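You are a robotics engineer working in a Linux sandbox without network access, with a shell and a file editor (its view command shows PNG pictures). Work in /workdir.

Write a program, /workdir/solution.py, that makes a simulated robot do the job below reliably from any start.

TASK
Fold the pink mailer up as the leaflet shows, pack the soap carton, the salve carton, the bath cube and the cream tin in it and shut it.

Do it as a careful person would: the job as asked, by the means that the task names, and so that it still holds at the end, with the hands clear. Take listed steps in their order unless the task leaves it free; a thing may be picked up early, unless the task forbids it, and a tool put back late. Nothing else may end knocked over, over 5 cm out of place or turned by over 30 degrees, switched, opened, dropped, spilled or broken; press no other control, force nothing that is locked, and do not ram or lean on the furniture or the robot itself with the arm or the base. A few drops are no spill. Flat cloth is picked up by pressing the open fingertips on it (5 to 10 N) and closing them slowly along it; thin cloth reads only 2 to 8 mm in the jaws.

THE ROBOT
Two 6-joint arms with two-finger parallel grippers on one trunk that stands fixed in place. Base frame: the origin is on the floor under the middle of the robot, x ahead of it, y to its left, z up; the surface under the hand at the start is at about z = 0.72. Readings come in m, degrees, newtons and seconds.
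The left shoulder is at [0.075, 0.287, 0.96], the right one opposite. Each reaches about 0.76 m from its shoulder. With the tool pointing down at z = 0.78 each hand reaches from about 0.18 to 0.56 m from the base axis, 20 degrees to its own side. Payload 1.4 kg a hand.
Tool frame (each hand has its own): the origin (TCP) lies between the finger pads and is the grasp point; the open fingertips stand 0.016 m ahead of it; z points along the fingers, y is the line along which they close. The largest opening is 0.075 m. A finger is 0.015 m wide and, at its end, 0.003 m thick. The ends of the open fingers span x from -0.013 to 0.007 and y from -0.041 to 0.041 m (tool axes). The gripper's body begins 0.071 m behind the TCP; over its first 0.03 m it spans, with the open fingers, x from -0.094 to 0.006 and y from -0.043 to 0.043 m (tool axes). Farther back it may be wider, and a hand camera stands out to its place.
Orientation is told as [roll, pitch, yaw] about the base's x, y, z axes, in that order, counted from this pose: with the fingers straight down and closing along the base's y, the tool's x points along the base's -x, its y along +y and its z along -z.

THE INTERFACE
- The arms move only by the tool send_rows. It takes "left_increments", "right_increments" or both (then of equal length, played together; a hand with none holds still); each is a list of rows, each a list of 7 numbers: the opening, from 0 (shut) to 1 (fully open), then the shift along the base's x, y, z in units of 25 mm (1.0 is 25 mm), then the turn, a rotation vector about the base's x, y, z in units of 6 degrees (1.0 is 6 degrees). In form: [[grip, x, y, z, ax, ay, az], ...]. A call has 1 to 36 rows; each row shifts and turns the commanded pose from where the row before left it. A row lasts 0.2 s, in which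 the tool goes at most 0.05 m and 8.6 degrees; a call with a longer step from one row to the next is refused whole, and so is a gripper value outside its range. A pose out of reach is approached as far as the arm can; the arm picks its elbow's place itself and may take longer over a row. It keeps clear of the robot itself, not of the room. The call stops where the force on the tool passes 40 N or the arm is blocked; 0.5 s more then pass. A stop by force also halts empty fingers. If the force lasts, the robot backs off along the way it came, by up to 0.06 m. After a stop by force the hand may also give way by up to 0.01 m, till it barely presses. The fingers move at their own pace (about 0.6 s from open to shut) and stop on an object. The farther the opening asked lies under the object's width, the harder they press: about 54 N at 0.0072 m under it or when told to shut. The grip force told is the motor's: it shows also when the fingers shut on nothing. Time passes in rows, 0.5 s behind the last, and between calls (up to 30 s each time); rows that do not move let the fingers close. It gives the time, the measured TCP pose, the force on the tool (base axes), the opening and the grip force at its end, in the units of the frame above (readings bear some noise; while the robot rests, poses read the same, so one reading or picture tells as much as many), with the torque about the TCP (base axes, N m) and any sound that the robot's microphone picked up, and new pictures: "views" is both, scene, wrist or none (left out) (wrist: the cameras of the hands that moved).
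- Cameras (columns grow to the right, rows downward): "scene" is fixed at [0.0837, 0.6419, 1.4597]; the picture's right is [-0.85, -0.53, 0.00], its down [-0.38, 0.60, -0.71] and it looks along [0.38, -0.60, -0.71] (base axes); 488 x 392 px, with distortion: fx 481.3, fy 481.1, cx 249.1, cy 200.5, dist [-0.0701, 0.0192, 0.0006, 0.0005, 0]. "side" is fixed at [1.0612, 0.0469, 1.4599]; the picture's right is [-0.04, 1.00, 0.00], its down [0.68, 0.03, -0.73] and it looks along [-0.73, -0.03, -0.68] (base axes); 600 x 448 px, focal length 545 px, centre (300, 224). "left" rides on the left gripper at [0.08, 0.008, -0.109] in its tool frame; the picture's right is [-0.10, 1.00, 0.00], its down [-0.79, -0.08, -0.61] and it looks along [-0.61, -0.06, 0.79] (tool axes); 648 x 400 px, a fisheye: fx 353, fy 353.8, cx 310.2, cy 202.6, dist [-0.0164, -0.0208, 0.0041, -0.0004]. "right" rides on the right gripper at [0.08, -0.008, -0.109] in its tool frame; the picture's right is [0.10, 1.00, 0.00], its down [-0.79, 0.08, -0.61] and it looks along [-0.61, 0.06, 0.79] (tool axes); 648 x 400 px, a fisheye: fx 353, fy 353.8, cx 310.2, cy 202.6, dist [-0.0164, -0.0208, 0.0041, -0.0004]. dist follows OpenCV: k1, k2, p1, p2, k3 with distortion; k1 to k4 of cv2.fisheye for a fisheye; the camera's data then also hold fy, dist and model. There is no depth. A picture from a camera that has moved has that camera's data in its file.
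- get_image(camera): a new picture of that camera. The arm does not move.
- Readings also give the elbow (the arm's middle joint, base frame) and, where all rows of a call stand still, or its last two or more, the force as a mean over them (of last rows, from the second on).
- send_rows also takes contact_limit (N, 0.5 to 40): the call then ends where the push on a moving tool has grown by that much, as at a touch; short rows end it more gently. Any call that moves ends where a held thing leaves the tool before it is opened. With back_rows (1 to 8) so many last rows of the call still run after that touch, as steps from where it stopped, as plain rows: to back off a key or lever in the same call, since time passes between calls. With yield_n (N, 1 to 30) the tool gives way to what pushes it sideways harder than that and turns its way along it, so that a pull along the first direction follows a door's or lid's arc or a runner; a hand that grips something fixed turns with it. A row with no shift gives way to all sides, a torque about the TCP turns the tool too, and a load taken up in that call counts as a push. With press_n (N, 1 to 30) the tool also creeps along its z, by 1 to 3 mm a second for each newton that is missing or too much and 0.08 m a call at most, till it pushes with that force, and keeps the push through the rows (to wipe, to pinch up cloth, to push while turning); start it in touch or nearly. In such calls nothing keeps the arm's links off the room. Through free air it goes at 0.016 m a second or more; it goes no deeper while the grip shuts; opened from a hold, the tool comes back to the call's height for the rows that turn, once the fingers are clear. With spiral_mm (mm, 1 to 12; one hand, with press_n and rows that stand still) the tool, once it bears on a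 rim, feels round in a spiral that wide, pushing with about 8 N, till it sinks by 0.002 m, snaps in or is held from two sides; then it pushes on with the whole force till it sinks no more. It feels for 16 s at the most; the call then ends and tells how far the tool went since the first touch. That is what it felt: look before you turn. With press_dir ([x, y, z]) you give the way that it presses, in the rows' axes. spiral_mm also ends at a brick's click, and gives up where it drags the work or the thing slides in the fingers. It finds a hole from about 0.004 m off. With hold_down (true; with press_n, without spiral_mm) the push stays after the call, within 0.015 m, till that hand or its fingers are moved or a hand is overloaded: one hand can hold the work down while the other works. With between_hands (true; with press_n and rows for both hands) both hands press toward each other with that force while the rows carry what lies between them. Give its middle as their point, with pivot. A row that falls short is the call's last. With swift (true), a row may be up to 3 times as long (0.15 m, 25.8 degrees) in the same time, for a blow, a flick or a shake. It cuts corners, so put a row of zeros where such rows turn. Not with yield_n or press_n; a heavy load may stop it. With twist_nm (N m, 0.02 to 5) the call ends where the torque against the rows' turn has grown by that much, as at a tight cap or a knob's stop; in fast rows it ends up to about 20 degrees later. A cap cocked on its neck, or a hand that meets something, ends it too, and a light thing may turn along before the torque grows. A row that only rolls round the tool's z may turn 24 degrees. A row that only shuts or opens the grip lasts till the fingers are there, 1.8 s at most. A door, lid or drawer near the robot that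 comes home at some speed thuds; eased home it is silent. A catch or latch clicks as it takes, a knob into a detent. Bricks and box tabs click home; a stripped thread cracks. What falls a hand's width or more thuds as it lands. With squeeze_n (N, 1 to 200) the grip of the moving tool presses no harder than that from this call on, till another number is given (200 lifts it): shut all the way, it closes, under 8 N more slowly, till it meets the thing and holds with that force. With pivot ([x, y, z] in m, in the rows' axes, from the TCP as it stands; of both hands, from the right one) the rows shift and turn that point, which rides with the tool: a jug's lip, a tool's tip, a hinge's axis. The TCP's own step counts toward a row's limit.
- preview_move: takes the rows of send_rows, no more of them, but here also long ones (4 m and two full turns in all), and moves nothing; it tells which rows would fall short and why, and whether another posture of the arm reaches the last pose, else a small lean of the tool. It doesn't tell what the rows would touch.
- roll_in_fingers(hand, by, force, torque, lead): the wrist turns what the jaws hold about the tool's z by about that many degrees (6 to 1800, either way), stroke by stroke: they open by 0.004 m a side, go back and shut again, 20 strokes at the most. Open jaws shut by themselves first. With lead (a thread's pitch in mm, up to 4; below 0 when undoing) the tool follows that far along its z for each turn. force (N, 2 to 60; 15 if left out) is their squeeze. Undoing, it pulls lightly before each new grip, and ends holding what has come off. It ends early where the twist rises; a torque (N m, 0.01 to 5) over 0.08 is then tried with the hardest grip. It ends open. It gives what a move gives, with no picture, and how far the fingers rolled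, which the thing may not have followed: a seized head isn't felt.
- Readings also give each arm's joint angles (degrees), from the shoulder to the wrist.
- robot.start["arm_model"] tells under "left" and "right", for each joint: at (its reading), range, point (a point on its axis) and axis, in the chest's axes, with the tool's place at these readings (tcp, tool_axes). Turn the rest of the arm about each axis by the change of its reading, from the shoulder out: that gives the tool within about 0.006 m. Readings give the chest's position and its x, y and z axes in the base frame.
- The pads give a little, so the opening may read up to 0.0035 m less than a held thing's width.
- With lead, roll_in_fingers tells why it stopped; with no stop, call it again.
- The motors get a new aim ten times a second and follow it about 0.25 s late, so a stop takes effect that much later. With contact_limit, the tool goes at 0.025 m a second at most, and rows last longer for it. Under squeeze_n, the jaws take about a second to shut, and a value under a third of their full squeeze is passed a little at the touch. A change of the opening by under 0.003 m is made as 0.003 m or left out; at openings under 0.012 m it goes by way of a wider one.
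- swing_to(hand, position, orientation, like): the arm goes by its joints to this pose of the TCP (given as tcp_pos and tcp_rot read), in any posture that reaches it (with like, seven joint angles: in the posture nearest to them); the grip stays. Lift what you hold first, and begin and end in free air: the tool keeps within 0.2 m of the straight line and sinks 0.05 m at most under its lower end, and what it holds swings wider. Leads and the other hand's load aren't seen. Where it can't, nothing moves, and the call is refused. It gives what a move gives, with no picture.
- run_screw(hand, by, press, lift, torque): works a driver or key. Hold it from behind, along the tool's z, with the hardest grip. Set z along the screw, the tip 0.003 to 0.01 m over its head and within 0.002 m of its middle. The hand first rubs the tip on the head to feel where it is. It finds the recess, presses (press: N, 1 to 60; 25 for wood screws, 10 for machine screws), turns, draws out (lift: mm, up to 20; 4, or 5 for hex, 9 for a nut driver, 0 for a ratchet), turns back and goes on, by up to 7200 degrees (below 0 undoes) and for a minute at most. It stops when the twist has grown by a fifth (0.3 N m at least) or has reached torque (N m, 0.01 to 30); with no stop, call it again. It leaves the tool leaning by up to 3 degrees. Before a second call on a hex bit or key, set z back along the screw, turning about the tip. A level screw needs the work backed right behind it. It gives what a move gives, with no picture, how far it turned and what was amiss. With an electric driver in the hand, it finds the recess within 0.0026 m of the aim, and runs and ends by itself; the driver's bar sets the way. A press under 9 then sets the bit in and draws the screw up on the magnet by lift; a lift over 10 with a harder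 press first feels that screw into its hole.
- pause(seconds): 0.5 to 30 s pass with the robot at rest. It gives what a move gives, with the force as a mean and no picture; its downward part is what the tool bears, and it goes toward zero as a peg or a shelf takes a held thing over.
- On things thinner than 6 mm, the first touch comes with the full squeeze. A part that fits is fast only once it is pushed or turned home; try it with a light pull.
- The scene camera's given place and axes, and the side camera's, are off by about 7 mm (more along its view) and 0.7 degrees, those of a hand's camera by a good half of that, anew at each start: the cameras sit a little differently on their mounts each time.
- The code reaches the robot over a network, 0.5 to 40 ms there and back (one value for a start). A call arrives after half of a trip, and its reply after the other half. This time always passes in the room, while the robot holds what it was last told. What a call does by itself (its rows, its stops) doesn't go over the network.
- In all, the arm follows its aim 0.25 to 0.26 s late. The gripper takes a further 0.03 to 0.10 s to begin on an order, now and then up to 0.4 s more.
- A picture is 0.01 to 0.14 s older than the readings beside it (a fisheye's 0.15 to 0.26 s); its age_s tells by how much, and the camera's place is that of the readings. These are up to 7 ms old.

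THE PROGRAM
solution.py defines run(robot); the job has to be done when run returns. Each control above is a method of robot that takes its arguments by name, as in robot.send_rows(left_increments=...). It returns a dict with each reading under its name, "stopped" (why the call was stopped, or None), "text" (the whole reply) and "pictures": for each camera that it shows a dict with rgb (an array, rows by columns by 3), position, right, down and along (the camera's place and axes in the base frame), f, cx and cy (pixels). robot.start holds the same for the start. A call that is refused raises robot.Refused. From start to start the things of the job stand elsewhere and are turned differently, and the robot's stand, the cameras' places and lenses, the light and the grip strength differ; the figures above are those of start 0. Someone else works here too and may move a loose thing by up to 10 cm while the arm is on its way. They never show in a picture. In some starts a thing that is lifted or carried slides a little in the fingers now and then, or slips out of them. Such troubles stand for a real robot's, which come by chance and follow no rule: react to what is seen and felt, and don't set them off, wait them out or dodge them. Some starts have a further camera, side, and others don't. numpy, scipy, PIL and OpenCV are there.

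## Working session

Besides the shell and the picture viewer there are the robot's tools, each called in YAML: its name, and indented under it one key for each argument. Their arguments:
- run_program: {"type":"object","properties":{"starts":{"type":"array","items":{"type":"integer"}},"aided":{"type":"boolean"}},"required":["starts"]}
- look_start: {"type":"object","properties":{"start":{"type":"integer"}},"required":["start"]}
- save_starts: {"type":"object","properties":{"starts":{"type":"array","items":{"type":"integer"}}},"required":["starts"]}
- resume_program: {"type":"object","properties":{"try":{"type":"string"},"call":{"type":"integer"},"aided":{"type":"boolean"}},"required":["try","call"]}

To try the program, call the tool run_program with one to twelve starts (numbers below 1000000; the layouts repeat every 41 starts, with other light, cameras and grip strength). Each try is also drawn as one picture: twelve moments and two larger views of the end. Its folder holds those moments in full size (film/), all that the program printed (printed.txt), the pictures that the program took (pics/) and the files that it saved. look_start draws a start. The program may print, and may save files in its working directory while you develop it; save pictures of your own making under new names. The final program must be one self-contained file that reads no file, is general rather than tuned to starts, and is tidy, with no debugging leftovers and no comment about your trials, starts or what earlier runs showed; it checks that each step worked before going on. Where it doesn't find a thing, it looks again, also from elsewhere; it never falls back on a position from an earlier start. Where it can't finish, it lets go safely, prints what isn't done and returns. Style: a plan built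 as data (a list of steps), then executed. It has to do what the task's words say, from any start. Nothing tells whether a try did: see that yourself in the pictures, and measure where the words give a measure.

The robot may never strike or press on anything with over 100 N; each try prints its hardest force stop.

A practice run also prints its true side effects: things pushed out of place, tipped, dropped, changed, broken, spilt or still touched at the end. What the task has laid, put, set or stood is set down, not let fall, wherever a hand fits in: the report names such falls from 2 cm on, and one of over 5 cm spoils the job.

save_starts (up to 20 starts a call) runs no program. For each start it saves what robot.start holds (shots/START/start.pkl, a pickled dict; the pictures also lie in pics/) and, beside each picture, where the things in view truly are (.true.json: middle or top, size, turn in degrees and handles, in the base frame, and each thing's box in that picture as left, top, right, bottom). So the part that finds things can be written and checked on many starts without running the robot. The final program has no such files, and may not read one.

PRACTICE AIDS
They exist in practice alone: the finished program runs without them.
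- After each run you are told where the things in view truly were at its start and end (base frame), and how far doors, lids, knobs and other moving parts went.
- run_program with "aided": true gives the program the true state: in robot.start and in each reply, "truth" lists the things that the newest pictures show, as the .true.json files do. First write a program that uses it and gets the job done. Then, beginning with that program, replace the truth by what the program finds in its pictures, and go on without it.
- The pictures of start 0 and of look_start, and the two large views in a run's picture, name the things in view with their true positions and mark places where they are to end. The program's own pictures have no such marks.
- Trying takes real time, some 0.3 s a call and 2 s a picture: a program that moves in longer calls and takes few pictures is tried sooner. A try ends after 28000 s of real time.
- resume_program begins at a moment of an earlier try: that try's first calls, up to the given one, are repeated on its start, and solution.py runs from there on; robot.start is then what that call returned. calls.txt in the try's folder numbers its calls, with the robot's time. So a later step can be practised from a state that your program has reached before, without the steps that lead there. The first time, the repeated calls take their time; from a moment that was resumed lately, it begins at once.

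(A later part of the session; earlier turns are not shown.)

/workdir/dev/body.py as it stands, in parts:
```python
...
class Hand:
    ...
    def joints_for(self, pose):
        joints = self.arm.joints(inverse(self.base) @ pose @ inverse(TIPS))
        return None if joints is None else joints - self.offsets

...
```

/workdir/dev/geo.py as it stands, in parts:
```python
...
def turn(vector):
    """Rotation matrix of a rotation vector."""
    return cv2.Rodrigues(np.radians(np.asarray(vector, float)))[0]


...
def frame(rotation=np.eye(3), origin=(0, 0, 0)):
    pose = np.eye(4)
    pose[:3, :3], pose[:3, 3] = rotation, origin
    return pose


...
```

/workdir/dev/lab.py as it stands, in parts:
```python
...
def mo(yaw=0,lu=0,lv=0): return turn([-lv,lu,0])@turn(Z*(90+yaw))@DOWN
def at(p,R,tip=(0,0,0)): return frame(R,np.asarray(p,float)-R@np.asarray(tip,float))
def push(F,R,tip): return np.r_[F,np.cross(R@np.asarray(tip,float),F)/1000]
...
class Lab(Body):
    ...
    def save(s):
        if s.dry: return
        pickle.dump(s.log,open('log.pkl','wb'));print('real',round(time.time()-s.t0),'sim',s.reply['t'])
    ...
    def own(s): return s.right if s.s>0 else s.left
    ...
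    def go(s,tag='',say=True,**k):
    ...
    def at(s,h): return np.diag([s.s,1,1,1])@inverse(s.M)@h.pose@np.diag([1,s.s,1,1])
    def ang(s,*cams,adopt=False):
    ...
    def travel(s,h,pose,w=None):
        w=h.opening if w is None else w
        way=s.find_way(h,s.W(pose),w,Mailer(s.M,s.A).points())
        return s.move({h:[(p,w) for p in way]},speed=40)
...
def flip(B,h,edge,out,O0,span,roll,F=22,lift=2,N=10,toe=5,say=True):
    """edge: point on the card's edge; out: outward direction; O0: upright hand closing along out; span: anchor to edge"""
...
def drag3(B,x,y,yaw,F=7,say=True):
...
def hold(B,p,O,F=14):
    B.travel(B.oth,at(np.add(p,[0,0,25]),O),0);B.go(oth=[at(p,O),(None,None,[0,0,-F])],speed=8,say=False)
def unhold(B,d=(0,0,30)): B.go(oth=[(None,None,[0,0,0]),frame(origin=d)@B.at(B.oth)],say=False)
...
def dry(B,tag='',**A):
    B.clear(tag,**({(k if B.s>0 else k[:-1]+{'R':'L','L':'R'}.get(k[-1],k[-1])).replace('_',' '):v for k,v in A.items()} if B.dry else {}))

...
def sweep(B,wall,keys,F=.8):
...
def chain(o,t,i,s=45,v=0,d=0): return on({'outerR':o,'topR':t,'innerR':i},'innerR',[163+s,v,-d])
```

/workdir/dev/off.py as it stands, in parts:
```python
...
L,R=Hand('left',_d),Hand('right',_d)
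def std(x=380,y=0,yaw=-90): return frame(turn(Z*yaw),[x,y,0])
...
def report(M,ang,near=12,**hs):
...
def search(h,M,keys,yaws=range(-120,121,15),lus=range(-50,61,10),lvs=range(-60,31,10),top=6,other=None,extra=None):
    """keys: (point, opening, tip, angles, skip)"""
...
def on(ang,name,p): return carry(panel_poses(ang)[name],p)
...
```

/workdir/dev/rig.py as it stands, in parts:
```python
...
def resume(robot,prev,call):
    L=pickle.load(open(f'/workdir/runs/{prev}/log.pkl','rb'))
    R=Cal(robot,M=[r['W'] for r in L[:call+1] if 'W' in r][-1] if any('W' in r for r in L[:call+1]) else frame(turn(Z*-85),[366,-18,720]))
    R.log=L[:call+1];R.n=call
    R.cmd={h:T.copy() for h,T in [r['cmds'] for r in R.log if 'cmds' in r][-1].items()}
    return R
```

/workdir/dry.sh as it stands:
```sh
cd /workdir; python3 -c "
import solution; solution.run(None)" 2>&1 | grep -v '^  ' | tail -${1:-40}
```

resume_program:
  try: "057_start37"
  call: 141
  aided: true

```text
start 37: the program ran to its end; ended at 319 s after 17 calls; force stops 0; side effects: parcel right side is still touched; parcel right inner is still touched; parcel left side is still touched; picture: runs/059_start37/film.png
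truly, at the start (base frame, m): pink mailer middle [0.366, -0.018, 0.721], turned -85.0 degrees; soap carton middle [0.311, 0.261, 0.73], turned -88.0 degrees; pink mailer inside top [0.37, -0.017, 0.723], turned -85.0 degrees; salve carton middle [0.319, -0.34, 0.73], turned -75.0 degrees; bath cube middle [0.396, 0.298, 0.731], turned -88.0 degrees; cream tin middle [0.391, -0.326, 0.729], turned -92.0 degrees; pink mailer left outer wall middle [0.354, 0.109, 0.721], turned to -0.0 degrees (shut 90.0, open 0.0); pink mailer left wall top middle [0.351, 0.141, 0.721], turned to 0.0 degrees (shut 90.0, open 0.0); pink mailer left front ear middle [0.274, 0.092, 0.721], turned to -0.0 degrees (shut 90.0, open 0.0); pink mailer right inner wall middle [0.384, -0.209, 0.721], turned to 0.0 degrees (shut 90.0, open 0.0); pink mailer right wall top middle [0.381, -0.177, 0.721], turned to 0.0 degrees (shut 90.0, open 0.0); pink mailer left inner wall middle [0.348, 0.173, 0.721], turned to 0.0 degrees (shut 90.0, open 0.0); pink mailer right front ear middle [0.296, -0.144, 0.721], turned to -0.0 degrees (shut 90.0, open 0.0); pink mailer right outer wall middle [0.378, -0.145, 0.721], turned to -0.0 degrees (shut 90.0, open 0.0); pink mailer left back ear middle [0.436, 0.108, 0.721], turned to 0.0 degrees (shut 90.0, open 0.0); pink mailer front wall middle [0.284, -0.026, 0.721], turned to 0.0 degrees (shut 90.0, open 0.0)
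truly, at the end (base frame, m): pink mailer middle [0.379, -0.001, 0.721], turned -86.0 degrees; soap carton middle [0.311, 0.261, 0.73], turned -88.0 degrees; pink mailer inside top [0.383, 0.0, 0.723], turned -86.0 degrees; salve carton middle [0.319, -0.34, 0.73], turned -75.0 degrees; bath cube middle [0.396, 0.298, 0.731], turned -88.0 degrees; cream tin middle [0.391, -0.326, 0.729], turned -92.0 degrees; pink mailer right inner wall middle [0.385, -0.078, 0.763], turned to 114.8 degrees (shut 90.0, open 0.0); pink mailer right wall top middle [0.386, -0.098, 0.783], turned to 27.4 degrees (shut 90.0, open 0.0); pink mailer right outer wall middle [0.386, -0.099, 0.751], turned to 89.5 degrees (shut 90.0, open 0.0); pink mailer left wall top middle [0.367, 0.159, 0.722], turned to 1.3 degrees (shut 90.0, open 0.0); pink mailer left outer wall middle [0.369, 0.126, 0.721], turned to -0.0 degrees (shut 90.0, open 0.0); pink mailer right front ear middle [0.343, -0.099, 0.756], turned to 89.3 degrees (shut 90.0, open 0.0); pink mailer left inner wall middle [0.365, 0.19, 0.722], turned to 0.0 degrees (shut 90.0, open 0.0); pink mailer left front ear middle [0.305, 0.113, 0.747], turned to -1.2 degrees (shut 90.0, open 0.0); pink mailer left back ear middle [0.436, 0.122, 0.747], turned to -3.9 degrees (shut 90.0, open 0.0); pink mailer back wall middle [0.443, 0.004, 0.749], turned to 68.6 degrees (shut 90.0, open 0.0)
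truly, parts that move: pink mailer left outer wall turns from 90 (shut) to 0 (open) degrees: -0 at the start, -0 to 0.8 on the way, -0 at the end; pink mailer left wall top turns from 90 (shut) to 0 (open) degrees: 0 at the start, 0 to 1.3 on the way, 1.3 at the end; pink mailer left front ear turns from 90 (shut) to 0 (open) degrees: -0 at the start, -1.2 to -0 on the way, -1.2 at the end; pink mailer right inner wall turns from 90 (shut) to 0 (open) degrees: 0 at the start, 0 to 116.3 on the way, 114.8 at the end; pink mailer right wall top turns from 90 (shut) to 0 (open) degrees: 0 at the start, 0 to 27.4 on the way, 27.4 at the end; pink mailer left inner wall turns from 90 (shut) to 0 (open) degrees: 0 at the start, 0 to 0 on the way, 0 at the end; pink mailer right front ear turns from 90 (shut) to 0 (open) degrees: -0 at the start, -0 to 100.9 on the way, 89.3 at the end; pink mailer right outer wall turns from 90 (shut) to 0 (open) degrees: -0 at the start, -0 to 94.6 on the way, 89.5 at the end
{'outerR': 41.5, 'outerL': -0.0, 'topR': 1.4, 'topL': 1.3, 'innerR': 15.8, 'innerL': 0.0, 'front earL': -1.2, 'back earR': 88.6, 'front earR': 80.1, 'back earL': -3.9, 'wingL': 0.0, 'back': 73, 'front': 68, 'wingR': -0.0, 'lid': 0.9, 'tuck': -0.0}
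145 80 20 35 r [110.    4.3  87.5] off [2.9 1.2 2.6] w 59.5
146 80 40 48 r [89.9  4.  71.4] off [-3.1  1.8  5. ] w 59.5
    147 at [0. 0.] 0 z0.721 t0 {'topR': 21.4, 'innerR': 42.8, 'outerR': 94.6, 'front earR': 100.9, 'back earR': 102.1}
148 80 55 60 r [92.5  2.6 49.3] off [0.4 1.1 1.7] w 59.5
    149 at [0. 0.] 0 z0.721 t0 {'innerR': 89.8, 'outerR': 92.8, 'front earR': 97.0, 'back earR': 97.7}
150 82 68 72 r [95.6  3.6 37. ] off [0.3 3.  4.7] w 53.0
    151 at [0. 0.] 0 z0.721 t0 {'topR': 20.2, 'innerR': 115.8, 'outerR': 89.6, 'front earR': 89.5, 'back earR': 89.3}
152 85 80 80 r [88.8  6.2 34.9] off [-9.1  6.2 11.5] w 40.6
    153 at [ 1.  -0.1] 0 z0.721 t0 {}
154 shut r [84.7  7.7 32.1] off [-11.3   7.7  15.1] w 35.7
    155 at [ 1.  -0.1] 0 z0.721 t0 {'topR': 23.0}
156 hard r [85.9  7.8 31.9] off [-10.1   7.8  15.4] w 32.6
    158 at [ 1.  -0.1] 0 z0.721 t0 {'topR': 27.4, 'back': 68.6}
real 39 sim 318.9
```

```bash
cd /workdir; cat runs/055_start37/solution.py; cat runs/055_start37/printed.txt; cat runs/057_start37/solution.py
cat > solution.py <<'E'
import sys; sys.path.insert(0,'/workdir/dev')
from lab import *
BK=[(0,66,22,10,mo(0,35,-35)),(0,44,18,7,mo(0,35,-35)),(45,42,16,6,mo(0,30,-40)),(90,42,16,4,mo(0,20,-50)),(125,42,16,5,mo(0,20,-50)),(160,42,16,5,mo(0,10,-45))]
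FK=[(0,44,22,16,mo(0,15,-25)),(0,42,18,8,mo(0,15,-25)),(45,42,16,6,mo(0,15,-22)),(90,42,16,4,mo(0,15,-15)),(125,42,16,6,mo(0,8,-10)),(160,42,16,7,mo(0,0,-8))]
def run(robot):
    B=Lab(robot,resume=('057_start37',141));B.s=1
    unhold(B);B.s=-1
    B.travel(B.own,at([150,-30,100],mo(0,20,-20)),0)
    hold(B,[-60,0,3],mo(-30,-22,-15),14);dry(B)
    for wall,K in (('back',BK),('front',FK)):
        p=sweep(B,wall,K)
        B.go(own=[(p[-2][0],0,[0,0,0]),frame(origin=[0,0,55])@p[-2][0]],speed=15,say=False);B.ang('left');dry(B,**{wall+'_earR':81})
    B.ang('side')
    B.save()
E
./dry.sh
```

```text
import sys; sys.path.insert(0,'/workdir/dev')
from lab import *
def run(robot):
    B=Lab(robot,resume=('054_start37',95));B.s=1
    B.A['front']=72
    hold(B,[-135,0,3],mo(-60,-20,-10),16);dry(B)
    O=mo(0,20,-50)
    p=sweep(B,'back',[(0,66,22,10,mo(0,35,-35)),(0,44,18,7,mo(0,35,-35)),(45,42,16,6,mo(0,30,-40)),(90,42,16,4,O),(125,42,16,5,O),(160,42,16,5,mo(0,10,-45))])
    B.go(own=[(p[-2][0],None,[0,0,0]),p[-3][0],frame(origin=[25,0,0])@p[-3][0],frame(origin=[55,-10,30])@p[-3][0]],say=False,speed=12);dry(B,back_earR=88);B.ang('right',adopt=True)
    p=sweep(B,'front',[(0,44,22,16,mo(0,15,-25)),(0,42,18,8,mo(0,15,-25)),(45,42,16,6,mo(0,15,-22)),(90,42,16,4,mo(0,15,-15)),(125,42,16,6,mo(0,8,-10)),(160,42,16,7,mo(0,0,-8))])
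    B.go(own=[(p[-2][0],None,[0,0,0]),p[-3][0],frame(origin=[25,0,0])@p[-3][0],frame(origin=[45,0,30])@p[-3][0]],say=False,speed=12);B.ang('right','side');dry(B,front_earR=88)
    B.save()
100 sweep r [58.6 37.9 22.7] off [ 0.9 -0.3  0.9] w 0.0
    101 at [0. 0.] 0 z0.721 t0 {'back earR': 157.2, 'back': 71.8}
    103 at [0. 0.] 0 z0.721 t0 {'back earR': 81.0}
105 sweep r [ 61.8 -40.7  23.1] off [ 3.4 -2.9 -0.3] w 0.0
    106 at [0. 0.] 0 z0.721 t0 {'front earR': 156.1, 'front': 65.9}
    109 at [0. 0.] 0 z0.721 t0 {'front earR': 80.1}
real 60 sim 240.1
import sys; sys.path.insert(0,'/workdir/dev')
from lab import *
def run(robot):
    B=Lab(robot,resume=('056_start37',116));B.s=1
    B.A.update(front=68,back=73)
    flip(B,B.own,[222.3,-26,0],X,mo(0),58.5,35);dry(B,topR=9,innerR=9)
    w=36;tip=(0,-w/2,0);O=mo(0,50,-8);v=0
    B.travel(B.own,at([235,v,14],O,tip),w);B.ang('right');dry(B)
    hold(B,[-140,-10,3],mo(-60,-20,-10),10)
    B.go('in',own=[at([225,v,5],O,tip),at([212,v,5],O,tip)],speed=6);dry(B)
    for o,t,O in ((6,10,mo(0,50,-8)),(25,11,mo(0,50,-10)),(50,10,mo(0,45,-15)),(75,10,mo(0,40,-20)),(90,14,mo(0,35,-25))):
        B.go(f'o{o}',own=[at(chain(o,t,t,44,v),O,tip)],speed=8,say=o>20);dry(B,o,outerR=o,topR=t,innerR=t)
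        if o>20: B.ang('right')
    B.go('off',own=[at(chain(70,10,10,44,v),O,tip),at(chain(40,9,9,44,v),mo(0,45,-15),tip),at(chain(40,9,9,75,v,10),mo(0,45,-15),tip)],speed=10);B.ang('right','side',adopt=True);dry(B,outerR=48)
    B.save()
Traceback (most recent call last):
body.Trouble: the left hand cannot reach [315. 122.  25.]
 l m36 z117 bar49  | r m58 z21 bar61 bottom:-1 lid:1 front earR:5 back earR:5 outerR:6 topR:2 innerR:2 wingR:0 | hands 134 lead [3, 67]
 l m37 z22 bar61 back earL:12 | r m58 z21 bar61 bottom:-1 lid:1 front earR:5 back earR:5 outerR:6 topR:2 innerR:2 wingR:0 | hands 134 lead [6, 67]
0 l m37 z19 bar61 back earL:-1 outerL:11 wingL:10 | r m58 z21 bar61 bottom:-1 lid:1 front earR:5 back earR:5 outerR:6 topR:2 innerR:2 wingR:0 | hands 114 lead [7, 67]
45 l m27 z31 bar61 back earL:-1 | r m58 z21 bar61 bottom:-1 lid:1 front earR:5 back earR:5 outerR:6 topR:2 innerR:2 wingR:0 | hands 102 lead [6, 67]
90 l m23 z24 bar44 back earL:1 | r m58 z21 bar61 bottom:-1 lid:1 front earR:5 back earR:5 outerR:6 topR:2 innerR:2 wingR:0 | hands 67 lead [5, 67]
125 l m28 z23 bar50 back earL:3 | r m58 z21 bar61 bottom:-1 lid:1 front earR:5 back earR:5 outerR:6 topR:2 innerR:2 wingR:0 | hands 45 lead [4, 67]
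160 l m43 z33 bar61 back earL:2 | r m58 z21 bar61 bottom:-1 lid:1 front earR:5 back earR:5 outerR:6 topR:2 innerR:2 wingR:0 | hands 8 lead [3, 67]
 l m28 z78 bar50  | r m58 z21 bar61 bottom:-1 lid:1 front earR:5 back earR:5 outerR:6 topR:2 innerR:2 wingR:0 | hands 60 lead [7, 67]
```

```bash
cd /workdir/dev; cat > /tmp/t.py <<'E'
from off import *
for x in (380,400):
  M=std(x,0,-90)
  for wall in ('front','back'):
    print(x,wall)
    for phi in (75,):
      s=1 if wall=='back' else -1
      for om,l,r,d in ((0,42,18,8),(45,42,16,6),(90,42,16,4),(125,42,16,6),(160,42,16,7)):
        A={'front':phi,'back':phi,wall+' earR':om}
        if wall=='front': A['back earR']=82
        p=on(A,wall+' earR',[95+l,s*(54+r),-d])
        print(om,p,end=' ');search(R,M,[(p,0,(0,0,0),A)],yaws=range(-90,91,30),lus=range(-20,61,10),lvs=range(-60,21,10),top=4)
E
time python3 - < /tmp/t.py
```

```text
380 front
0 [137.  -67.7  16.3] mo(90,20,-30) 15 card@0; mo(-60,20,-30) 11 card@0; mo(-90,20,-30) 8 table@0; mo(60,30,-40) 8 card@0
45 [129.9 -34.5  23.1] mo(-30,30,-30) 23 card@0; mo(-60,20,-30) 23 card@0; mo(90,50,-30) 15 card@0; mo(0,40,-40) 15 card@0
90 [100.4 -17.6  27.7] mo(0,40,-20) 28 card@0; mo(-30,40,-30) 20 table@0; mo(30,50,-20) 19 card@0; mo(-90,30,0) 17 joint@0
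125 [ 76.9 -20.8  26.8] mo(-60,30,-10) 20 card@0; mo(30,50,-20) 20 card@0; mo(60,50,-20) 20 table@0; mo(0,40,-20) 20 card@0
160 [ 58.4 -36.7  22.6] mo(90,10,10) 16 card@0; mo(-60,30,0) 14 card@0; mo(60,30,0) 13 card@0; mo(0,30,-10) 11 card@0
380 back
0 [137.   67.7  16.3] mo(-30,40,-20) 8 card@0; mo(0,50,-10) 7 table@0; mo(-60,30,20) 6 card@0; mo(-90,-10,-50) 4 card@0
45 [129.9  34.5  23.1] mo(30,50,-20) 21 card@0; mo(0,40,-30) 17 card@0; mo(-60,30,20) 14 card@0; mo(-30,30,-40) 13 card@0
90 [100.4  17.6  27.7] mo(0,30,-40) 25 card@0; mo(-30,30,-40) 19 card@0; mo(30,50,-30) 14 table@0; mo(-60,30,-20) 9 card@0
125 [76.9 20.8 26.8] mo(0,30,-40) 28 card@0; mo(30,40,-40) 13 table@0; mo(-30,-20,-40) 12 card@0; mo(90,20,-20) 6 card@0
160 [58.4 36.7 22.6] mo(0,0,-50) 26 card@0; mo(-30,10,-40) 11 card@0; mo(30,-10,-40) 11 card@0; mo(90,0,-30) 8 card@0
400 front
0 [137.  -67.7  16.3] mo(90,10,-40) 22 card@0; mo(-60,-20,-50) 17 table@0; mo(60,10,-50) 13 card@0; mo(-90,20,-30) 8 table@0
45 [129.9 -34.5  23.1] mo(-30,30,-30) 23 card@0; mo(-60,20,-30) 23 card@0; mo(90,50,-30) 15 card@0; mo(0,40,-40) 15 card@0
90 [100.4 -17.6  27.7] mo(0,40,-20) 28 card@0; mo(-30,40,-30) 20 table@0; mo(30,50,-20) 19 card@0; mo(-90,30,0) 18 joint@0
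125 [ 76.9 -20.8  26.8] mo(-60,30,-10) 20 card@0; mo(30,50,-20) 20 card@0; mo(60,50,-20) 20 table@0; mo(0,40,-20) 20 card@0
160 [ 58.4 -36.7  22.6] mo(90,10,10) 16 card@0; mo(-60,30,0) 14 card@0; mo(60,30,0) 13 card@0; mo(0,30,-10) 11 card@0
400 back
0 [137.   67.7  16.3] mo(-30,40,-20) 8 card@0; mo(0,50,-10) 7 table@0; mo(-60,30,20) 6 card@0; mo(-90,-10,-50) 4 card@0
45 [129.9  34.5  23.1] mo(30,50,-20) 21 card@0; mo(0,40,-30) 17 card@0; mo(-60,30,20) 14 card@0; mo(-30,30,-40) 13 card@0
90 [100.4  17.6  27.7] mo(0,30,-40) 25 card@0; mo(-30,30,-40) 19 card@0; mo(30,50,-30) 14 table@0; mo(-60,30,-20) 9 card@0
125 [76.9 20.8 26.8] mo(0,30,-40) 28 card@0; mo(30,40,-40) 13 table@0; mo(-30,-20,-40) 12 card@0; mo(90,20,-20) 6 card@0
160 [58.4 36.7 22.6] mo(0,0,-50) 26 card@0; mo(-30,10,-40) 11 card@0; mo(30,-10,-40) 11 card@0; mo(90,0,-30) 8 card@0
real	0m12.598s
user	0m12.736s
sys	0m0.040s
```

```bash
cd /workdir; cat > solution.py <<'E'
import sys; sys.path.insert(0,'/workdir/dev')
from lab import *
BK=[(0,66,22,10,mo(0,40,-30)),(0,44,18,7,mo(0,45,-25)),(45,42,16,6,mo(0,40,-30)),(90,42,16,4,mo(0,30,-40)),(125,42,16,5,mo(0,25,-42)),(160,42,16,5,mo(0,10,-45))]
FK=[(0,66,22,12,mo(0,40,-22)),(0,44,18,8,mo(0,40,-22)),(45,42,16,6,mo(0,40,-22)),(90,42,16,4,mo(0,38,-20)),(125,42,16,6,mo(0,35,-15)),(160,42,16,7,mo(0,28,-6))]
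def run(robot):
    B=Lab(robot,resume=('056_start37',116));B.s=-1;B.A.update(front=68,back=73)
    B.travel(B.own,at([170,-30,100],mo(0,20,-20)),0)
    hold(B,[-140,0,3],mo(-60,-20,-10),14);dry(B)
    for wall,K in (('back',BK),('front',FK)):
        p=sweep(B,wall,K)
        B.go(own=[(p[-2][0],0,[0,0,0]),p[-3][0],frame(origin=[25,0,0])@p[-3][0],frame(origin=[50,0,25])@p[-3][0]],speed=12,say=False);B.ang('left');dry(B,**{wall+'_earR':81})
    unhold(B);B.ang('side',adopt=True)
    B.s=1
    flip(B,B.own,[222.3,-26,0],X,mo(0),58.5,35);dry(B,topR=2,innerR=14)
    B.save()
E
./dry.sh
```

```text
Traceback (most recent call last):
body.Trouble: the left hand cannot reach [317. 158.  21.]
 l m35 z117 bar48  | r m54 z23 bar61 outerR:-1 topR:7 wingR:1 | hands 204 lead [3, 53]
 l m42 z18 bar61 back earL:12 | r m54 z23 bar61 outerR:-1 topR:7 wingR:1 | hands 210 lead [6, 53]
0 l m46 z10 bar61 back earL:-1 outerL:11 innerL:11 wingL:12 | r m54 z23 bar61 outerR:-1 topR:7 wingR:1 | hands 198 lead [5, 53]
45 l m33 z22 bar61 back earL:-1 | r m54 z23 bar61 outerR:-1 topR:7 wingR:1 | hands 174 lead [6, 53]
90 l m26 z36 bar51 back earL:1 | r m54 z23 bar61 outerR:-1 topR:7 wingR:1 | hands 129 lead [8, 53]
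125 l m30 z36 bar55 back earL:2 | r m54 z23 bar61 outerR:-1 topR:7 wingR:1 | hands 98 lead [4, 53]
160 l m43 z33 bar61 back earL:2 | r m54 z23 bar61 outerR:-1 topR:7 wingR:1 | hands 62 lead [3, 53]
 l m21 z61 bar48  | r m54 z23 bar61 outerR:-1 topR:7 wingR:1 | hands 179 lead [3, 53]
```

```bash
cd /workdir; sed -i 's/    B.travel(B.own,at(\[170,-30,100\],mo(0,20,-20)),0)/    drag3(B,412,0,-90)/' solution.py; ./dry.sh
```

```text
 l m38 z54 bar61  | r m59 z23 bar61 outerR:-1 topR:7 wingR:1 | hands 127 lead [7, 57]
 l m52 z18 bar61 back earL:12 | r m59 z23 bar61 outerR:-1 topR:7 wingR:1 | hands 210 lead [7, 57]
0 l m47 z10 bar61 back earL:-1 outerL:11 innerL:11 wingL:12 | r m59 z23 bar61 outerR:-1 topR:7 wingR:1 | hands 198 lead [5, 57]
45 l m47 z22 bar61 back earL:-1 | r m59 z23 bar61 outerR:-1 topR:7 wingR:1 | hands 174 lead [7, 57]
90 l m36 z36 bar61 back earL:1 | r m59 z23 bar61 outerR:-1 topR:7 wingR:1 | hands 129 lead [8, 57]
125 l m39 z36 bar61 back earL:2 | r m59 z23 bar61 outerR:-1 topR:7 wingR:1 | hands 98 lead [4, 57]
160 l m50 z33 bar61 back earL:2 | r m59 z23 bar61 outerR:-1 topR:7 wingR:1 | hands 62 lead [3, 57]
 l m33 z61 bar61  | r m59 z23 bar61 outerR:-1 topR:7 wingR:1 | hands 179 lead [4, 57]
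 l m27 z19 bar25  | r m59 z23 bar61 outerR:-1 topR:7 wingR:1 | hands 218 lead [4, 57]
0 l m28 z17 bar30 front earL:-1 | r m59 z23 bar61 outerR:-1 topR:7 wingR:1 | hands 196 lead [3, 57]
45 l m36 z28 bar61 front earL:1 | r m59 z23 bar61 outerR:-1 topR:7 wingR:1 | hands 182 lead [4, 57]
90 l m43 z39 bar61 front earL:1 | r m59 z23 bar61 outerR:-1 topR:7 wingR:1 | hands 148 lead [4, 57]
125 l m50 z44 bar61 front earL:1 | r m59 z23 bar61 outerR:-1 topR:7 wingR:1 | hands 120 lead [7, 57]
160 l m61 z42 bar61 front earL:1 | r m59 z23 bar61 outerR:-1 topR:7 wingR:1 | hands 89 lead [9, 57]
 l m43 z64 bar61  | r m59 z23 bar61 outerR:-1 topR:7 wingR:1 | hands 200 lead [7, 57]
 l m43 z64 bar61  | r m47 z73 bar61  | hands 270 lead [7, 4]
```

resume_program:
  try: "056_start37"
  call: 116
  aided: true

```text
start 37: the program crashed; ended at 292 s after 12 calls; force stops 0; side effects: parcel right side is still touched; picture: runs/060_start37/film.png
truly, at the start (base frame, m): pink mailer middle [0.366, -0.018, 0.721], turned -85.0 degrees; soap carton middle [0.311, 0.261, 0.73], turned -88.0 degrees; pink mailer inside top [0.37, -0.017, 0.723], turned -85.0 degrees; salve carton middle [0.319, -0.34, 0.73], turned -75.0 degrees; bath cube middle [0.396, 0.298, 0.731], turned -88.0 degrees; cream tin middle [0.391, -0.326, 0.729], turned -92.0 degrees; pink mailer left outer wall middle [0.354, 0.109, 0.721], turned to -0.0 degrees (shut 90.0, open 0.0); pink mailer left wall top middle [0.351, 0.141, 0.721], turned to 0.0 degrees (shut 90.0, open 0.0); pink mailer left front ear middle [0.274, 0.092, 0.721], turned to -0.0 degrees (shut 90.0, open 0.0); pink mailer right inner wall middle [0.384, -0.209, 0.721], turned to 0.0 degrees (shut 90.0, open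 0.0); pink mailer right wall top middle [0.381, -0.177, 0.721], turned to 0.0 degrees (shut 90.0, open 0.0); pink mailer left inner wall middle [0.348, 0.173, 0.721], turned to 0.0 degrees (shut 90.0, open 0.0); pink mailer right front ear middle [0.296, -0.144, 0.721], turned to -0.0 degrees (shut 90.0, open 0.0); pink mailer right outer wall middle [0.378, -0.145, 0.721], turned to -0.0 degrees (shut 90.0, open 0.0); pink mailer left back ear middle [0.436, 0.108, 0.721], turned to 0.0 degrees (shut 90.0, open 0.0); pink mailer front wall middle [0.284, -0.026, 0.721], turned to 0.0 degrees (shut 90.0, open 0.0)
truly, at the end (base frame, m): pink mailer middle [0.395, 0.001, 0.721], turned -87.0 degrees; soap carton middle [0.311, 0.261, 0.73], turned -88.0 degrees; pink mailer inside top [0.399, 0.001, 0.723], turned -87.0 degrees; salve carton middle [0.319, -0.34, 0.73], turned -75.0 degrees; bath cube middle [0.396, 0.298, 0.731], turned -88.0 degrees; cream tin middle [0.391, -0.326, 0.729], turned -92.0 degrees; pink mailer right wall top middle [0.404, -0.159, 0.721], turned to 0.3 degrees (shut 90.0, open 0.0); pink mailer right outer wall middle [0.402, -0.126, 0.721], turned to -0.0 degrees (shut 90.0, open 0.0); pink mailer right inner wall middle [0.406, -0.19, 0.722], turned to 0.0 degrees (shut 90.0, open 0.0); pink mailer left wall top middle [0.386, 0.16, 0.722], turned to 0.3 degrees (shut 90.0, open 0.0); pink mailer right front ear middle [0.357, -0.101, 0.756], turned to 80.0 degrees (shut 90.0, open 0.0); pink mailer right back ear middle [0.441, -0.095, 0.755], turned to 80.9 degrees (shut 90.0, open 0.0); pink mailer left outer wall middle [0.388, 0.128, 0.721], turned to -0.0 degrees (shut 90.0, open 0.0); pink mailer left back ear middle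 [0.429, 0.102, 0.755], turned to 81.0 degrees (shut 90.0, open 0.0); pink mailer left inner wall middle [0.384, 0.192, 0.722], turned to 0.0 degrees (shut 90.0, open 0.0); pink mailer left front ear middle [0.323, 0.116, 0.747], turned to -1.2 degrees (shut 90.0, open 0.0)
truly, parts that move: pink mailer left outer wall turns from 90 (shut) to 0 (open) degrees: -0 at the start, -0 to -0 on the way, -0 at the end; pink mailer left wall top turns from 90 (shut) to 0 (open) degrees: 0 at the start, 0 to 0.3 on the way, 0.3 at the end; pink mailer left front ear turns from 90 (shut) to 0 (open) degrees: -0 at the start, -1.2 to -0 on the way, -1.2 at the end; pink mailer right inner wall turns from 90 (shut) to 0 (open) degrees: 0 at the start, 0 to 0 on the way, 0 at the end; pink mailer right wall top turns from 90 (shut) to 0 (open) degrees: 0 at the start, 0 to 0.3 on the way, 0.3 at the end; pink mailer left inner wall turns from 90 (shut) to 0 (open) degrees: 0 at the start, 0 to 0 on the way, 0 at the end; pink mailer right front ear turns from 90 (shut) to 0 (open) degrees: -0 at the start, -0 to 80 on the way, 80 at the end; pink mailer right outer wall turns from 90 (shut) to 0 (open) degrees: -0 at the start, -0 to -0 on the way, -0 at the end
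119 drag [-12.8  -3.   -0.4] [-4.1 -0.4 12.3] [-27.9   2.3  -2.2] [-3.8  1.6 13.9]
    121 at [ -1. -17.] 3 z0.722 t0 {}
125 sweep l [57.3 39.  22.1] off [-0.4 -0.3 -0.5] w 0.0
    126 at [0. 0.] 0 z0.721 t0 {'back earL': 158.0}
    128 at [0. 0.] 0 z0.721 t0 {'back earL': 81.0}
Traceback (most recent call last):
  File "solution.py", line 10, in run
    p=sweep(B,wall,K)
  File "/workdir/dev/lab.py", line 172, in sweep
    B.travel(B.own,path[0][0],0);dry(B)
    ~~~~~~~~^^^^^^^^^^^^^^^^^^^^
  File "/workdir/dev/lab.py", line 81, in travel
    return s.move({h:[(p,w) for p in way]},speed=40)
           ~~~~~~^^^^^^^^^^^^^^^^^^^^^^^^^^^^^^^^^^^
  File "/workdir/dev/body.py", line 176, in move
    self.check(steps)
    ~~~~~~~~~~^^^^^^^
  File "/workdir/dev/body.py", line 166, in check
    raise Trouble(f'the {hand.name} hand cannot reach {pose[:3, 3].round()}')
body.Trouble: the left hand cannot reach [312. 158.  17.]
```

```bash
cd /workdir; cat > solution.py <<'E'
import sys; sys.path.insert(0,'/workdir/dev')
from lab import *
FK=[(0,66,22,14,mo(0,35,-12)),(0,44,18,10,mo(0,35,-12)),(45,42,16,6,mo(0,38,-20)),(90,42,16,4,mo(0,38,-20)),(125,42,16,6,mo(0,35,-15)),(160,42,16,7,mo(0,28,-6))]
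def run(robot):
    B=Lab(robot,resume=('060_start37',128));B.s=-1
    for wall,K in (('front',FK),):
        p=sweep(B,wall,K)
        B.go(own=[(p[-2][0],0,[0,0,0]),p[-3][0],frame(origin=[25,0,0])@p[-3][0],frame(origin=[50,0,25])@p[-3][0]],speed=12,say=False);B.ang('left');dry(B,**{wall+'_earR':81})
    unhold(B);B.ang('side',adopt=True)
    B.s=1
    flip(B,B.own,[222.3,-26,0],X,mo(0),58.5,35);dry(B,topR=2,innerR=14)
    w=36;tip=(0,-w/2,0);O=mo(0,50,-8);v=0
    B.travel(B.own,at([235,v,14],O,tip),w);B.ang('right');dry(B)
    hold(B,[-55,0,3],mo(-30,-22,-15),10)
    B.go('in',own=[at([225,v,5],O,tip),at([212,v,5],O,tip)],speed=6);dry(B)
    B.go('raise',own=[at(chain(o,t,t,44,v),O,tip) for o,t,O in ((6,10,mo(0,50,-8)),(25,11,mo(0,50,-10)),(50,10,mo(0,45,-15)),(75,10,mo(0,40,-20)),(90,14,mo(0,35,-25)))],speed=8);B.ang('right')
    B.go('off',own=[at(chain(70,10,10,44,v),mo(0,35,-25),tip),at(chain(40,9,9,44,v),mo(0,45,-15),tip),at(chain(40,9,9,75,v,10),mo(0,45,-15),tip)],speed=10);dry(B,outerR=42)
    unhold(B,(0,0,70));B.ang('right','left','side',adopt=True)
    B.save()
E
./dry.sh; ls runs/060_start37
```

```text
Traceback (most recent call last):
FileNotFoundError: [Errno 2] No such file or directory: '/workdir/runs/060_start37/log.pkl'
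calls.txt
film
film.png
pics
printed.txt
solution.py
```

```bash
cd /workdir; cat >> dev/lab.py <<'E'
def session(*resume,**k):
    def deco(f):
        def run(robot):
            B=Lab(robot,resume=(f'{resume[0]:03d}_start{k.get("start","37")}',resume[1]) if resume else None,**k)
            try: f(B)
            except Trouble as e: print('TROUBLE',B.n,e)
            finally: B.save()
        return run
    return deco
BK=[(0,66,22,10,mo(0,40,-30)),(0,44,18,7,mo(0,45,-25)),(45,42,16,6,mo(0,40,-30)),(90,42,16,4,mo(0,30,-40)),(125,42,16,5,mo(0,25,-42)),(160,42,16,5,mo(0,10,-45))]
FK=[(0,66,22,14,mo(0,35,-12)),(0,44,18,10,mo(0,35,-12)),(45,42,16,6,mo(0,38,-20)),(90,42,16,4,mo(0,38,-20)),(125,42,16,6,mo(0,35,-15)),(160,42,16,7,mo(0,28,-6))]
def ears(B):
    for wall,K in (('back',BK),('front',FK)):
        p=sweep(B,wall,K)
        B.go(own=[(p[-2][0],0,[0,0,0]),p[-3][0],frame(origin=[25,0,0])@p[-3][0],frame(origin=[50,0,25])@p[-3][0]],speed=12,say=False);B.ang(B.own.name);dry(B,**{wall+'_earR':81})
def fork_raise(B,holder):
    w=36;tip=(0,-w/2,0);O=mo(0,50,-8);v=0
    B.travel(B.own,at([235,v,14],O,tip),w);dry(B)
    if holder: hold(B,*holder)
    B.go('in',own=[at([225,v,5],O,tip),at([212,v,5],O,tip)],speed=6);dry(B)
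    B.go('raise',own=[at(chain(o,t,t,44,v),O,tip) for o,t,O in ((6,10,mo(0,50,-8)),(25,11,mo(0,50,-10)),(50,10,mo(0,45,-15)),(75,10,mo(0,40,-20)),(90,14,mo(0,35,-25)))],speed=8);B.ang(B.own.name)
    B.go('off',own=[at(chain(70,10,10,44,v),mo(0,35,-25),tip),at(chain(40,9,9,44,v),mo(0,45,-15),tip),at(chain(40,9,9,75,v,10),mo(0,45,-15),tip)],speed=10);dry(B,outerR=42)
E
cat > solution.py <<'E'
import sys; sys.path.insert(0,'/workdir/dev')
from lab import *
@session(56,116)
def run(B):
    B.s=-1;B.A.update(front=68,back=73)
    drag3(B,420,0,-90)
    hold(B,[-140,0,3],mo(-60,-20,-10),14);dry(B)
    ears(B)
    unhold(B);B.ang('side',adopt=True)
    B.s=1
    flip(B,B.own,[222.3,-26,0],X,mo(0),58.5,35);dry(B,topR=2,innerR=14)
    fork_raise(B,([-55,0,3],mo(-30,-22,-15),10))
    unhold(B,(0,0,70));B.ang('right','left','side',adopt=True)
E
./dry.sh 8
```

```text
90 l m45 z39 bar61 front earL:1 | r m62 z23 bar61 outerR:-1 topR:7 wingR:1 | hands 148 lead [5, 58]
125 l m52 z44 bar61 front earL:1 | r m62 z23 bar61 outerR:-1 topR:7 wingR:1 | hands 120 lead [7, 58]
160 l m63 z42 bar61 front earL:1 | r m62 z23 bar61 outerR:-1 topR:7 wingR:1 | hands 89 lead [9, 58]
 l m45 z64 bar61  | r m62 z23 bar61 outerR:-1 topR:7 wingR:1 | hands 200 lead [7, 58]
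 l m45 z64 bar61  | r m46 z73 bar61  | hands 270 lead [7, 4]
 l m45 z64 bar61  | r m37 z23 bar61  | hands 358 lead [7, 3]
 l m67 z21 bar61 bottom:-1 lid:1 front earL:7 back earL:8 wingL:0 | r m37 z14 bar61 innerR:4 | hands 192 lead [57, 3]
 l m67 z21 bar61 bottom:-1 lid:1 front earL:7 back earL:8 wingL:0 | r m43 z111 bar61  | hands 158 lead [57, 7]
```

resume_program:
  try: "056_start37"
  call: 116
  aided: true

```text
start 37: the program ran to its end; ended at 353 s after 38 calls; force stops 0; side effects: none; picture: runs/061_start37/film.png
truly, at the start (base frame, m): pink mailer middle [0.366, -0.018, 0.721], turned -85.0 degrees; soap carton middle [0.311, 0.261, 0.73], turned -88.0 degrees; pink mailer inside top [0.37, -0.017, 0.723], turned -85.0 degrees; salve carton middle [0.319, -0.34, 0.73], turned -75.0 degrees; bath cube middle [0.396, 0.298, 0.731], turned -88.0 degrees; cream tin middle [0.391, -0.326, 0.729], turned -92.0 degrees; pink mailer left outer wall middle [0.354, 0.109, 0.721], turned to -0.0 degrees (shut 90.0, open 0.0); pink mailer left wall top middle [0.351, 0.141, 0.721], turned to 0.0 degrees (shut 90.0, open 0.0); pink mailer left front ear middle [0.274, 0.092, 0.721], turned to -0.0 degrees (shut 90.0, open 0.0); pink mailer right inner wall middle [0.384, -0.209, 0.721], turned to 0.0 degrees (shut 90.0, open 0.0); pink mailer right wall top middle [0.381, -0.177, 0.721], turned to 0.0 degrees (shut 90.0, open 0.0); pink mailer left inner wall middle [0.348, 0.173, 0.721], turned to 0.0 degrees (shut 90.0, open 0.0); pink mailer right front ear middle [0.296, -0.144, 0.721], turned to -0.0 degrees (shut 90.0, open 0.0); pink mailer right outer wall middle [0.378, -0.145, 0.721], turned to -0.0 degrees (shut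 90.0, open 0.0); pink mailer left back ear middle [0.436, 0.108, 0.721], turned to 0.0 degrees (shut 90.0, open 0.0); pink mailer front wall middle [0.284, -0.026, 0.721], turned to 0.0 degrees (shut 90.0, open 0.0)
truly, at the end (base frame, m): pink mailer middle [0.4, 0.0, 0.721], turned -87.0 degrees; soap carton middle [0.311, 0.261, 0.73], turned -88.0 degrees; pink mailer inside top [0.404, 0.0, 0.723], turned -87.0 degrees; salve carton middle [0.319, -0.34, 0.73], turned -75.0 degrees; bath cube middle [0.396, 0.298, 0.731], turned -88.0 degrees; cream tin middle [0.391, -0.326, 0.729], turned -92.0 degrees; pink mailer right inner wall middle [0.409, -0.162, 0.788], turned to 15.8 degrees (shut 90.0, open 0.0); pink mailer left front ear middle [0.349, 0.095, 0.756], turned to 80.7 degrees (shut 90.0, open 0.0); pink mailer left back ear middle [0.436, 0.101, 0.756], turned to 81.2 degrees (shut 90.0, open 0.0); pink mailer right wall top middle [0.408, -0.145, 0.762], turned to 1.4 degrees (shut 90.0, open 0.0); pink mailer front wall middle [0.334, -0.004, 0.748], turned to 64.8 degrees (shut 90.0, open 0.0); pink mailer left outer wall middle [0.392, 0.127, 0.722], turned to 0.0 degrees (shut 90.0, open 0.0); pink mailer left lid wing middle [0.488, 0.113, 0.825], turned to 0.0 degrees (shut 90.0, open 0.0); pink mailer back wall middle [0.464, 0.004, 0.749], turned to 68.5 degrees (shut 90.0, open 0.0); pink mailer lid middle [0.494, 0.005, 0.824], turned to -0.3 degrees (shut 90.0, open 0.0); pink mailer right outer wall middle [0.407, -0.121, 0.741], turned to 40.9 degrees (shut 90.0, open 0.0)
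truly, parts that move: pink mailer left outer wall turns from 90 (shut) to 0 (open) degrees: -0 at the start, -0 to -0 on the way, 0 at the end; pink mailer left wall top turns from 90 (shut) to 0 (open) degrees: 0 at the start, 0 to 0.3 on the way, 0.3 at the end; pink mailer left front ear turns from 90 (shut) to 0 (open) degrees: -0 at the start, -1.2 to 156.7 on the way, 80.7 at the end; pink mailer right inner wall turns from 90 (shut) to 0 (open) degrees: 0 at the start, 0 to 37.6 on the way, 15.8 at the end; pink mailer right wall top turns from 90 (shut) to 0 (open) degrees: 0 at the start, -0.4 to 8 on the way, 1.4 at the end; pink mailer left inner wall turns from 90 (shut) to 0 (open) degrees: 0 at the start, 0 to 0 on the way, 0 at the end; pink mailer right front ear turns from 90 (shut) to 0 (open) degrees: -0 at the start, -0 to 88.1 on the way, 88.1 at the end; pink mailer right outer wall turns from 90 (shut) to 0 (open) degrees: -0 at the start, -0 to 87.2 on the way, 40.9 at the end
119 drag [-14.4  -3.   -0.3] [-3.7  0.2 11.8] [-29.    2.   -2.2] [-5.3  0.6 14.1]
    121 at [ -1. -20.] 3 z0.721 t0 {}
125 sweep l [57.3 38.5 21.6] off [-0.4 -0.7 -1. ] w 0.0
    126 at [0. 0.] 0 z0.721 t0 {'back earL': 157.7}
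    128 at [0. 0.] 0 z0.721 t0 {'back earL': 81.2}
130 sweep l [ 58.1 -41.1  23.2] off [-0.3 -1.7 -1.3] w 0.0
    131 at [0. 0.] 0 z0.721 t0 {'front earL': 156.7, 'front': 64.8}
    133 at [0. 0.] 0 z0.721 t0 {'front earL': 80.8}
    135 at [0. 0.] 0 z0.722 t0 {}
137 set [159.4 -27.2   2.4] [230.9 -27.7  -0.4] w 71.6 0.1 138 shut [165.9 -27.3   2.3] [224.9 -27.7  -0.3] w 59.0 2.2 139 load [167.3 -27.3   1.7] [226.3 -27.8  -0.5] w 59.0 2.5 140 grip [167.5 -27.5   1.7] [225.9 -27.9  -0.5] w 58.5 10.1 141 top [164.7 -27.5   2.6] [210.4 -27.7  34.6] w 55.8 9.5     142 at [ 2.  -0.1] 1 z0.722 t0 {'innerR': 37.6, 'front earR': 87.6, 'back earR': 92.6}
147 in r [201.   -3.1  18. ] off [ 0.6 -2.1 -0.7] w 35.7
148 raise r [ 65.6  -2.3 116.9] off [3.2 0.  1.6] w 35.7
    149 at [ 1.  -0.1] 0 z0.721 t0 {'innerR': 26.0, 'topR': 8.0, 'back': 68.5, 'outerR': 87.2}
150 off r [184.5  -2.3 114.2] off [ 0.8 -0.5  0.4] w 35.7
    154 at [ 1.  -0.1] 0 z0.721 t0 {'innerR': 15.8, 'topR': 1.4, 'outerR': 40.9}
real 131 sim 353.3
```

```bash
cd /workdir; cat > solution.py <<'E'
import sys; sys.path.insert(0,'/workdir/dev')
from lab import *
@session(61,154)
def run(B):
    B.s=-1
    O=turn(Z*-12)@mo(90,44,0);tip=(-22,0,-18)
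    B.travel(B.own,at([99,0,78],O,tip),74);dry(B);B.ang('left')
    B.go('on',own=[at([99,0,63],O,tip),(None,None,push([0,0,-5],O,tip))],speed=6,wait=2);dry(B);B.ang('left')
    B.go('half',own=[(at([98,0,58],O,tip),48,push([0,0,-6],O,tip))],speed=1.5,wait=2);dry(B,front=80,back=80);B.ang('left','side')
    B.go('full',own=[(at([97,0,49],O,tip),18,push([0,0,-7],O,tip))],speed=2,wait=2);dry(B,front=92,back=92);B.ang('left','side','right')
E
./dry.sh 8
```

```text
 l m45 z63 bar61 front earL:0 back earL:4 | r m42 z111 bar61  | hands 245 lead [5, 7]
 l m45 z48 bar61 front earL:-1 back earL:5 | r m42 z111 bar61  | hands 243 lead [33, 7]
 l m45 z43 bar61 front earL:-1 back earL:0 | r m42 z111 bar61  | hands 242 lead [38, 7]
 l m45 z34 bar61 lid:7 front earL:-1 back earL:-1 wingL:-1 | r m42 z111 bar61  | hands 240 lead [43, 7]
```

```bash
cd /workdir; sed -i 's/mo(90,44,0)/mo(-90,44,0)/' solution.py; ./dry.sh 8
```

```text
TROUBLE 154 the left hand cannot reach [402.  72.  80.]
```

```bash
cd /workdir/dev; cat > /tmp/t.py <<'E'
from off import *
print(R.arm.limits.T, R.arm.zero)
A={'front':92,'back':92,'front earR':88,'back earR':88}
for x,y,yaw in ((400,0,-90),(400,0,-110),(400,0,-70),(400,60,-90),(400,-60,-90)):
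  M=std(x,y,yaw)
  for rot in (-45,-30,-15,0,15):
    for lean in (30,44):
      O=turn(Z*rot)@mo(-90,lean,0);T=at([97,0,49],O,(-22,0,-18))
      j=R.joints_for(M@T)
      print(x,y,yaw,rot,lean,j.round(),report(M,A,right=(T,18)))
E
python3 - < /tmp/t.py | head -32
```

```text
[[-148.  -88.    2.  -88.    2. -118.]
 [ 173.  118.  175.   88.  178.  118.]] [  0.   -0.   13.8 -13.8  90.    0. ]
400 0 -90 -45 30 [ 26.  29. 137. -16.  81. 164.] r m-46 z52 bar61 tuck:8 front earR:2 back earR:-1 wingR:6
400 0 -90 -45 44 [ 24.  36. 147. -45.  76. 165.] r m-47 z35 bar61 front:8 front earR:0 back earR:-1
400 0 -90 -30 30 [ 22.  31. 133.  -8.  72. 146.] r m-28 z52 bar61 front earR:-1 back earR:1 wingR:-1
400 0 -90 -30 44 [ 18.  36. 141. -33.  62. 147.] r m-29 z35 bar61 front earR:-1 back earR:1 wingR:5
400 0 -90 -15 30 [ 19.  34. 126.   3.  65. 127.] r m-9 z52 bar61 front earR:4 back earR:-1 wingR:-1
400 0 -90 -15 44 [ 14.  38. 132. -15.  53. 128.] r m-10 z35 bar61 front earR:4 back earR:-1 wingR:-0
400 0 -90 0 30 [ 17.  38. 116.  16.  61. 109.] r m9 z52 bar61 lid:9 front earR:2 back earR:2 wingR:5
400 0 -90 0 44 [ 12.  42. 119.   7.  47. 107.] r m11 z35 bar61 front earR:2 back earR:2 wingR:5
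400 0 -90 15 30 [ 16.  43. 105.  31.  60.  91.] r m27 z52 bar61 lid:3 front earR:-1 back earR:4 wingR:-0
400 0 -90 15 44 [ 12.  49. 104.  31.  46.  86.] r m32 z35 bar61 lid:9 front earR:-1 back earR:4 wingR:-1
400 0 -110 -45 30 [  38.   26.  144.  -20.   96. -169.] r unreachable
400 0 -110 -45 44 [  39.   35.  154.  -52.  100. -170.] r unreachable
400 0 -110 -30 30 [ 32.  26. 145. -21.  86. 173.] r unreachable
400 0 -110 -30 44 [ 31.  35. 154. -53.  84. 174.] r unreachable
400 0 -110 -15 30 [ 27.  27. 142. -16.  76. 155.] r m-37 z52 bar61 front earR:4 back earR:-1 wingR:-1
400 0 -110 -15 44 [ 24.  34. 151. -45.  69. 157.] r m-39 z35 bar61 front earR:4 back earR:-1 wingR:-0
400 0 -110 0 30 [ 23.  29. 136.  -7.  68. 137.] r m-19 z52 bar61 lid:9 front earR:2 back earR:2 wingR:5
400 0 -110 0 44 [ 18.  34. 143. -29.  57. 138.] r m-20 z35 bar61 front earR:2 back earR:2 wingR:5
400 0 -110 15 30 [ 20.  32. 128.   6.  63. 118.] r m-0 z52 bar61 lid:3 front earR:-1 back earR:4 wingR:-0
400 0 -110 15 44 [ 15.  37. 132.  -8.  49. 117.] r m1 z35 bar61 lid:9 front earR:-1 back earR:4 wingR:-1
400 0 -70 -45 30 [ 20.  36. 122.  -0.  69. 139.] r m-21 z52 bar61 tuck:8 front earR:2 back earR:-1 wingR:6
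400 0 -70 -45 44 [ 16.  39. 130. -22.  58. 140.] r m-22 z35 bar61 front:8 front earR:0 back earR:-1
400 0 -70 -30 30 [ 17.  40. 113.  12.  64. 121.] r m-3 z52 bar61 front earR:-1 back earR:1 wingR:-1
400 0 -70 -30 44 [ 13.  43. 119.  -2.  50. 121.] r m-3 z35 bar61 front earR:-1 back earR:1 wingR:5
400 0 -70 -15 30 [ 16.  45. 102.  27.  61. 102.] r m16 z52 bar61 front earR:4 back earR:-1 wingR:-1
400 0 -70 -15 44 [ 12.  49. 104.  21.  46.  99.] r m19 z35 bar61 front earR:4 back earR:-1 wingR:-0
400 0 -70 0 30 [16. 51. 90. 42. 60. 85.] r m33 z52 bar61 lid:9 front earR:2 back earR:2 wingR:5
400 0 -70 0 44 [12. 57. 86. 45. 47. 79.] r m39 z35 bar61 front earR:2 back earR:2 wingR:5
400 0 -70 15 30 [16. 58. 76. 57. 62. 69.] r m31 z52 bar61 lid:3 front earR:-1 back earR:4 wingR:-0
400 0 -70 15 44 [13. 67. 65. 67. 50. 61.] r m21 z35 bar61 lid:9 front earR:-1 back earR:4 wingR:-1
```

```bash
cd /workdir; sed -i 's/turn(Z\*-12)@//' solution.py; ./dry.sh 8
```

```text
 l m7 z64 bar61  | r m42 z111 bar61  | hands 239 lead [4, 7]
 l m7 z49 bar61 front earL:5 back earL:4 | r m42 z111 bar61  | hands 242 lead [28, 7]
 l m7 z44 bar61 front earL:5 back earL:5 | r m42 z111 bar61  | hands 242 lead [31, 7]
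 l m7 z35 bar61 front earL:4 back earL:4 wingL:5 | r m42 z111 bar61  | hands 243 lead [37, 7]
```

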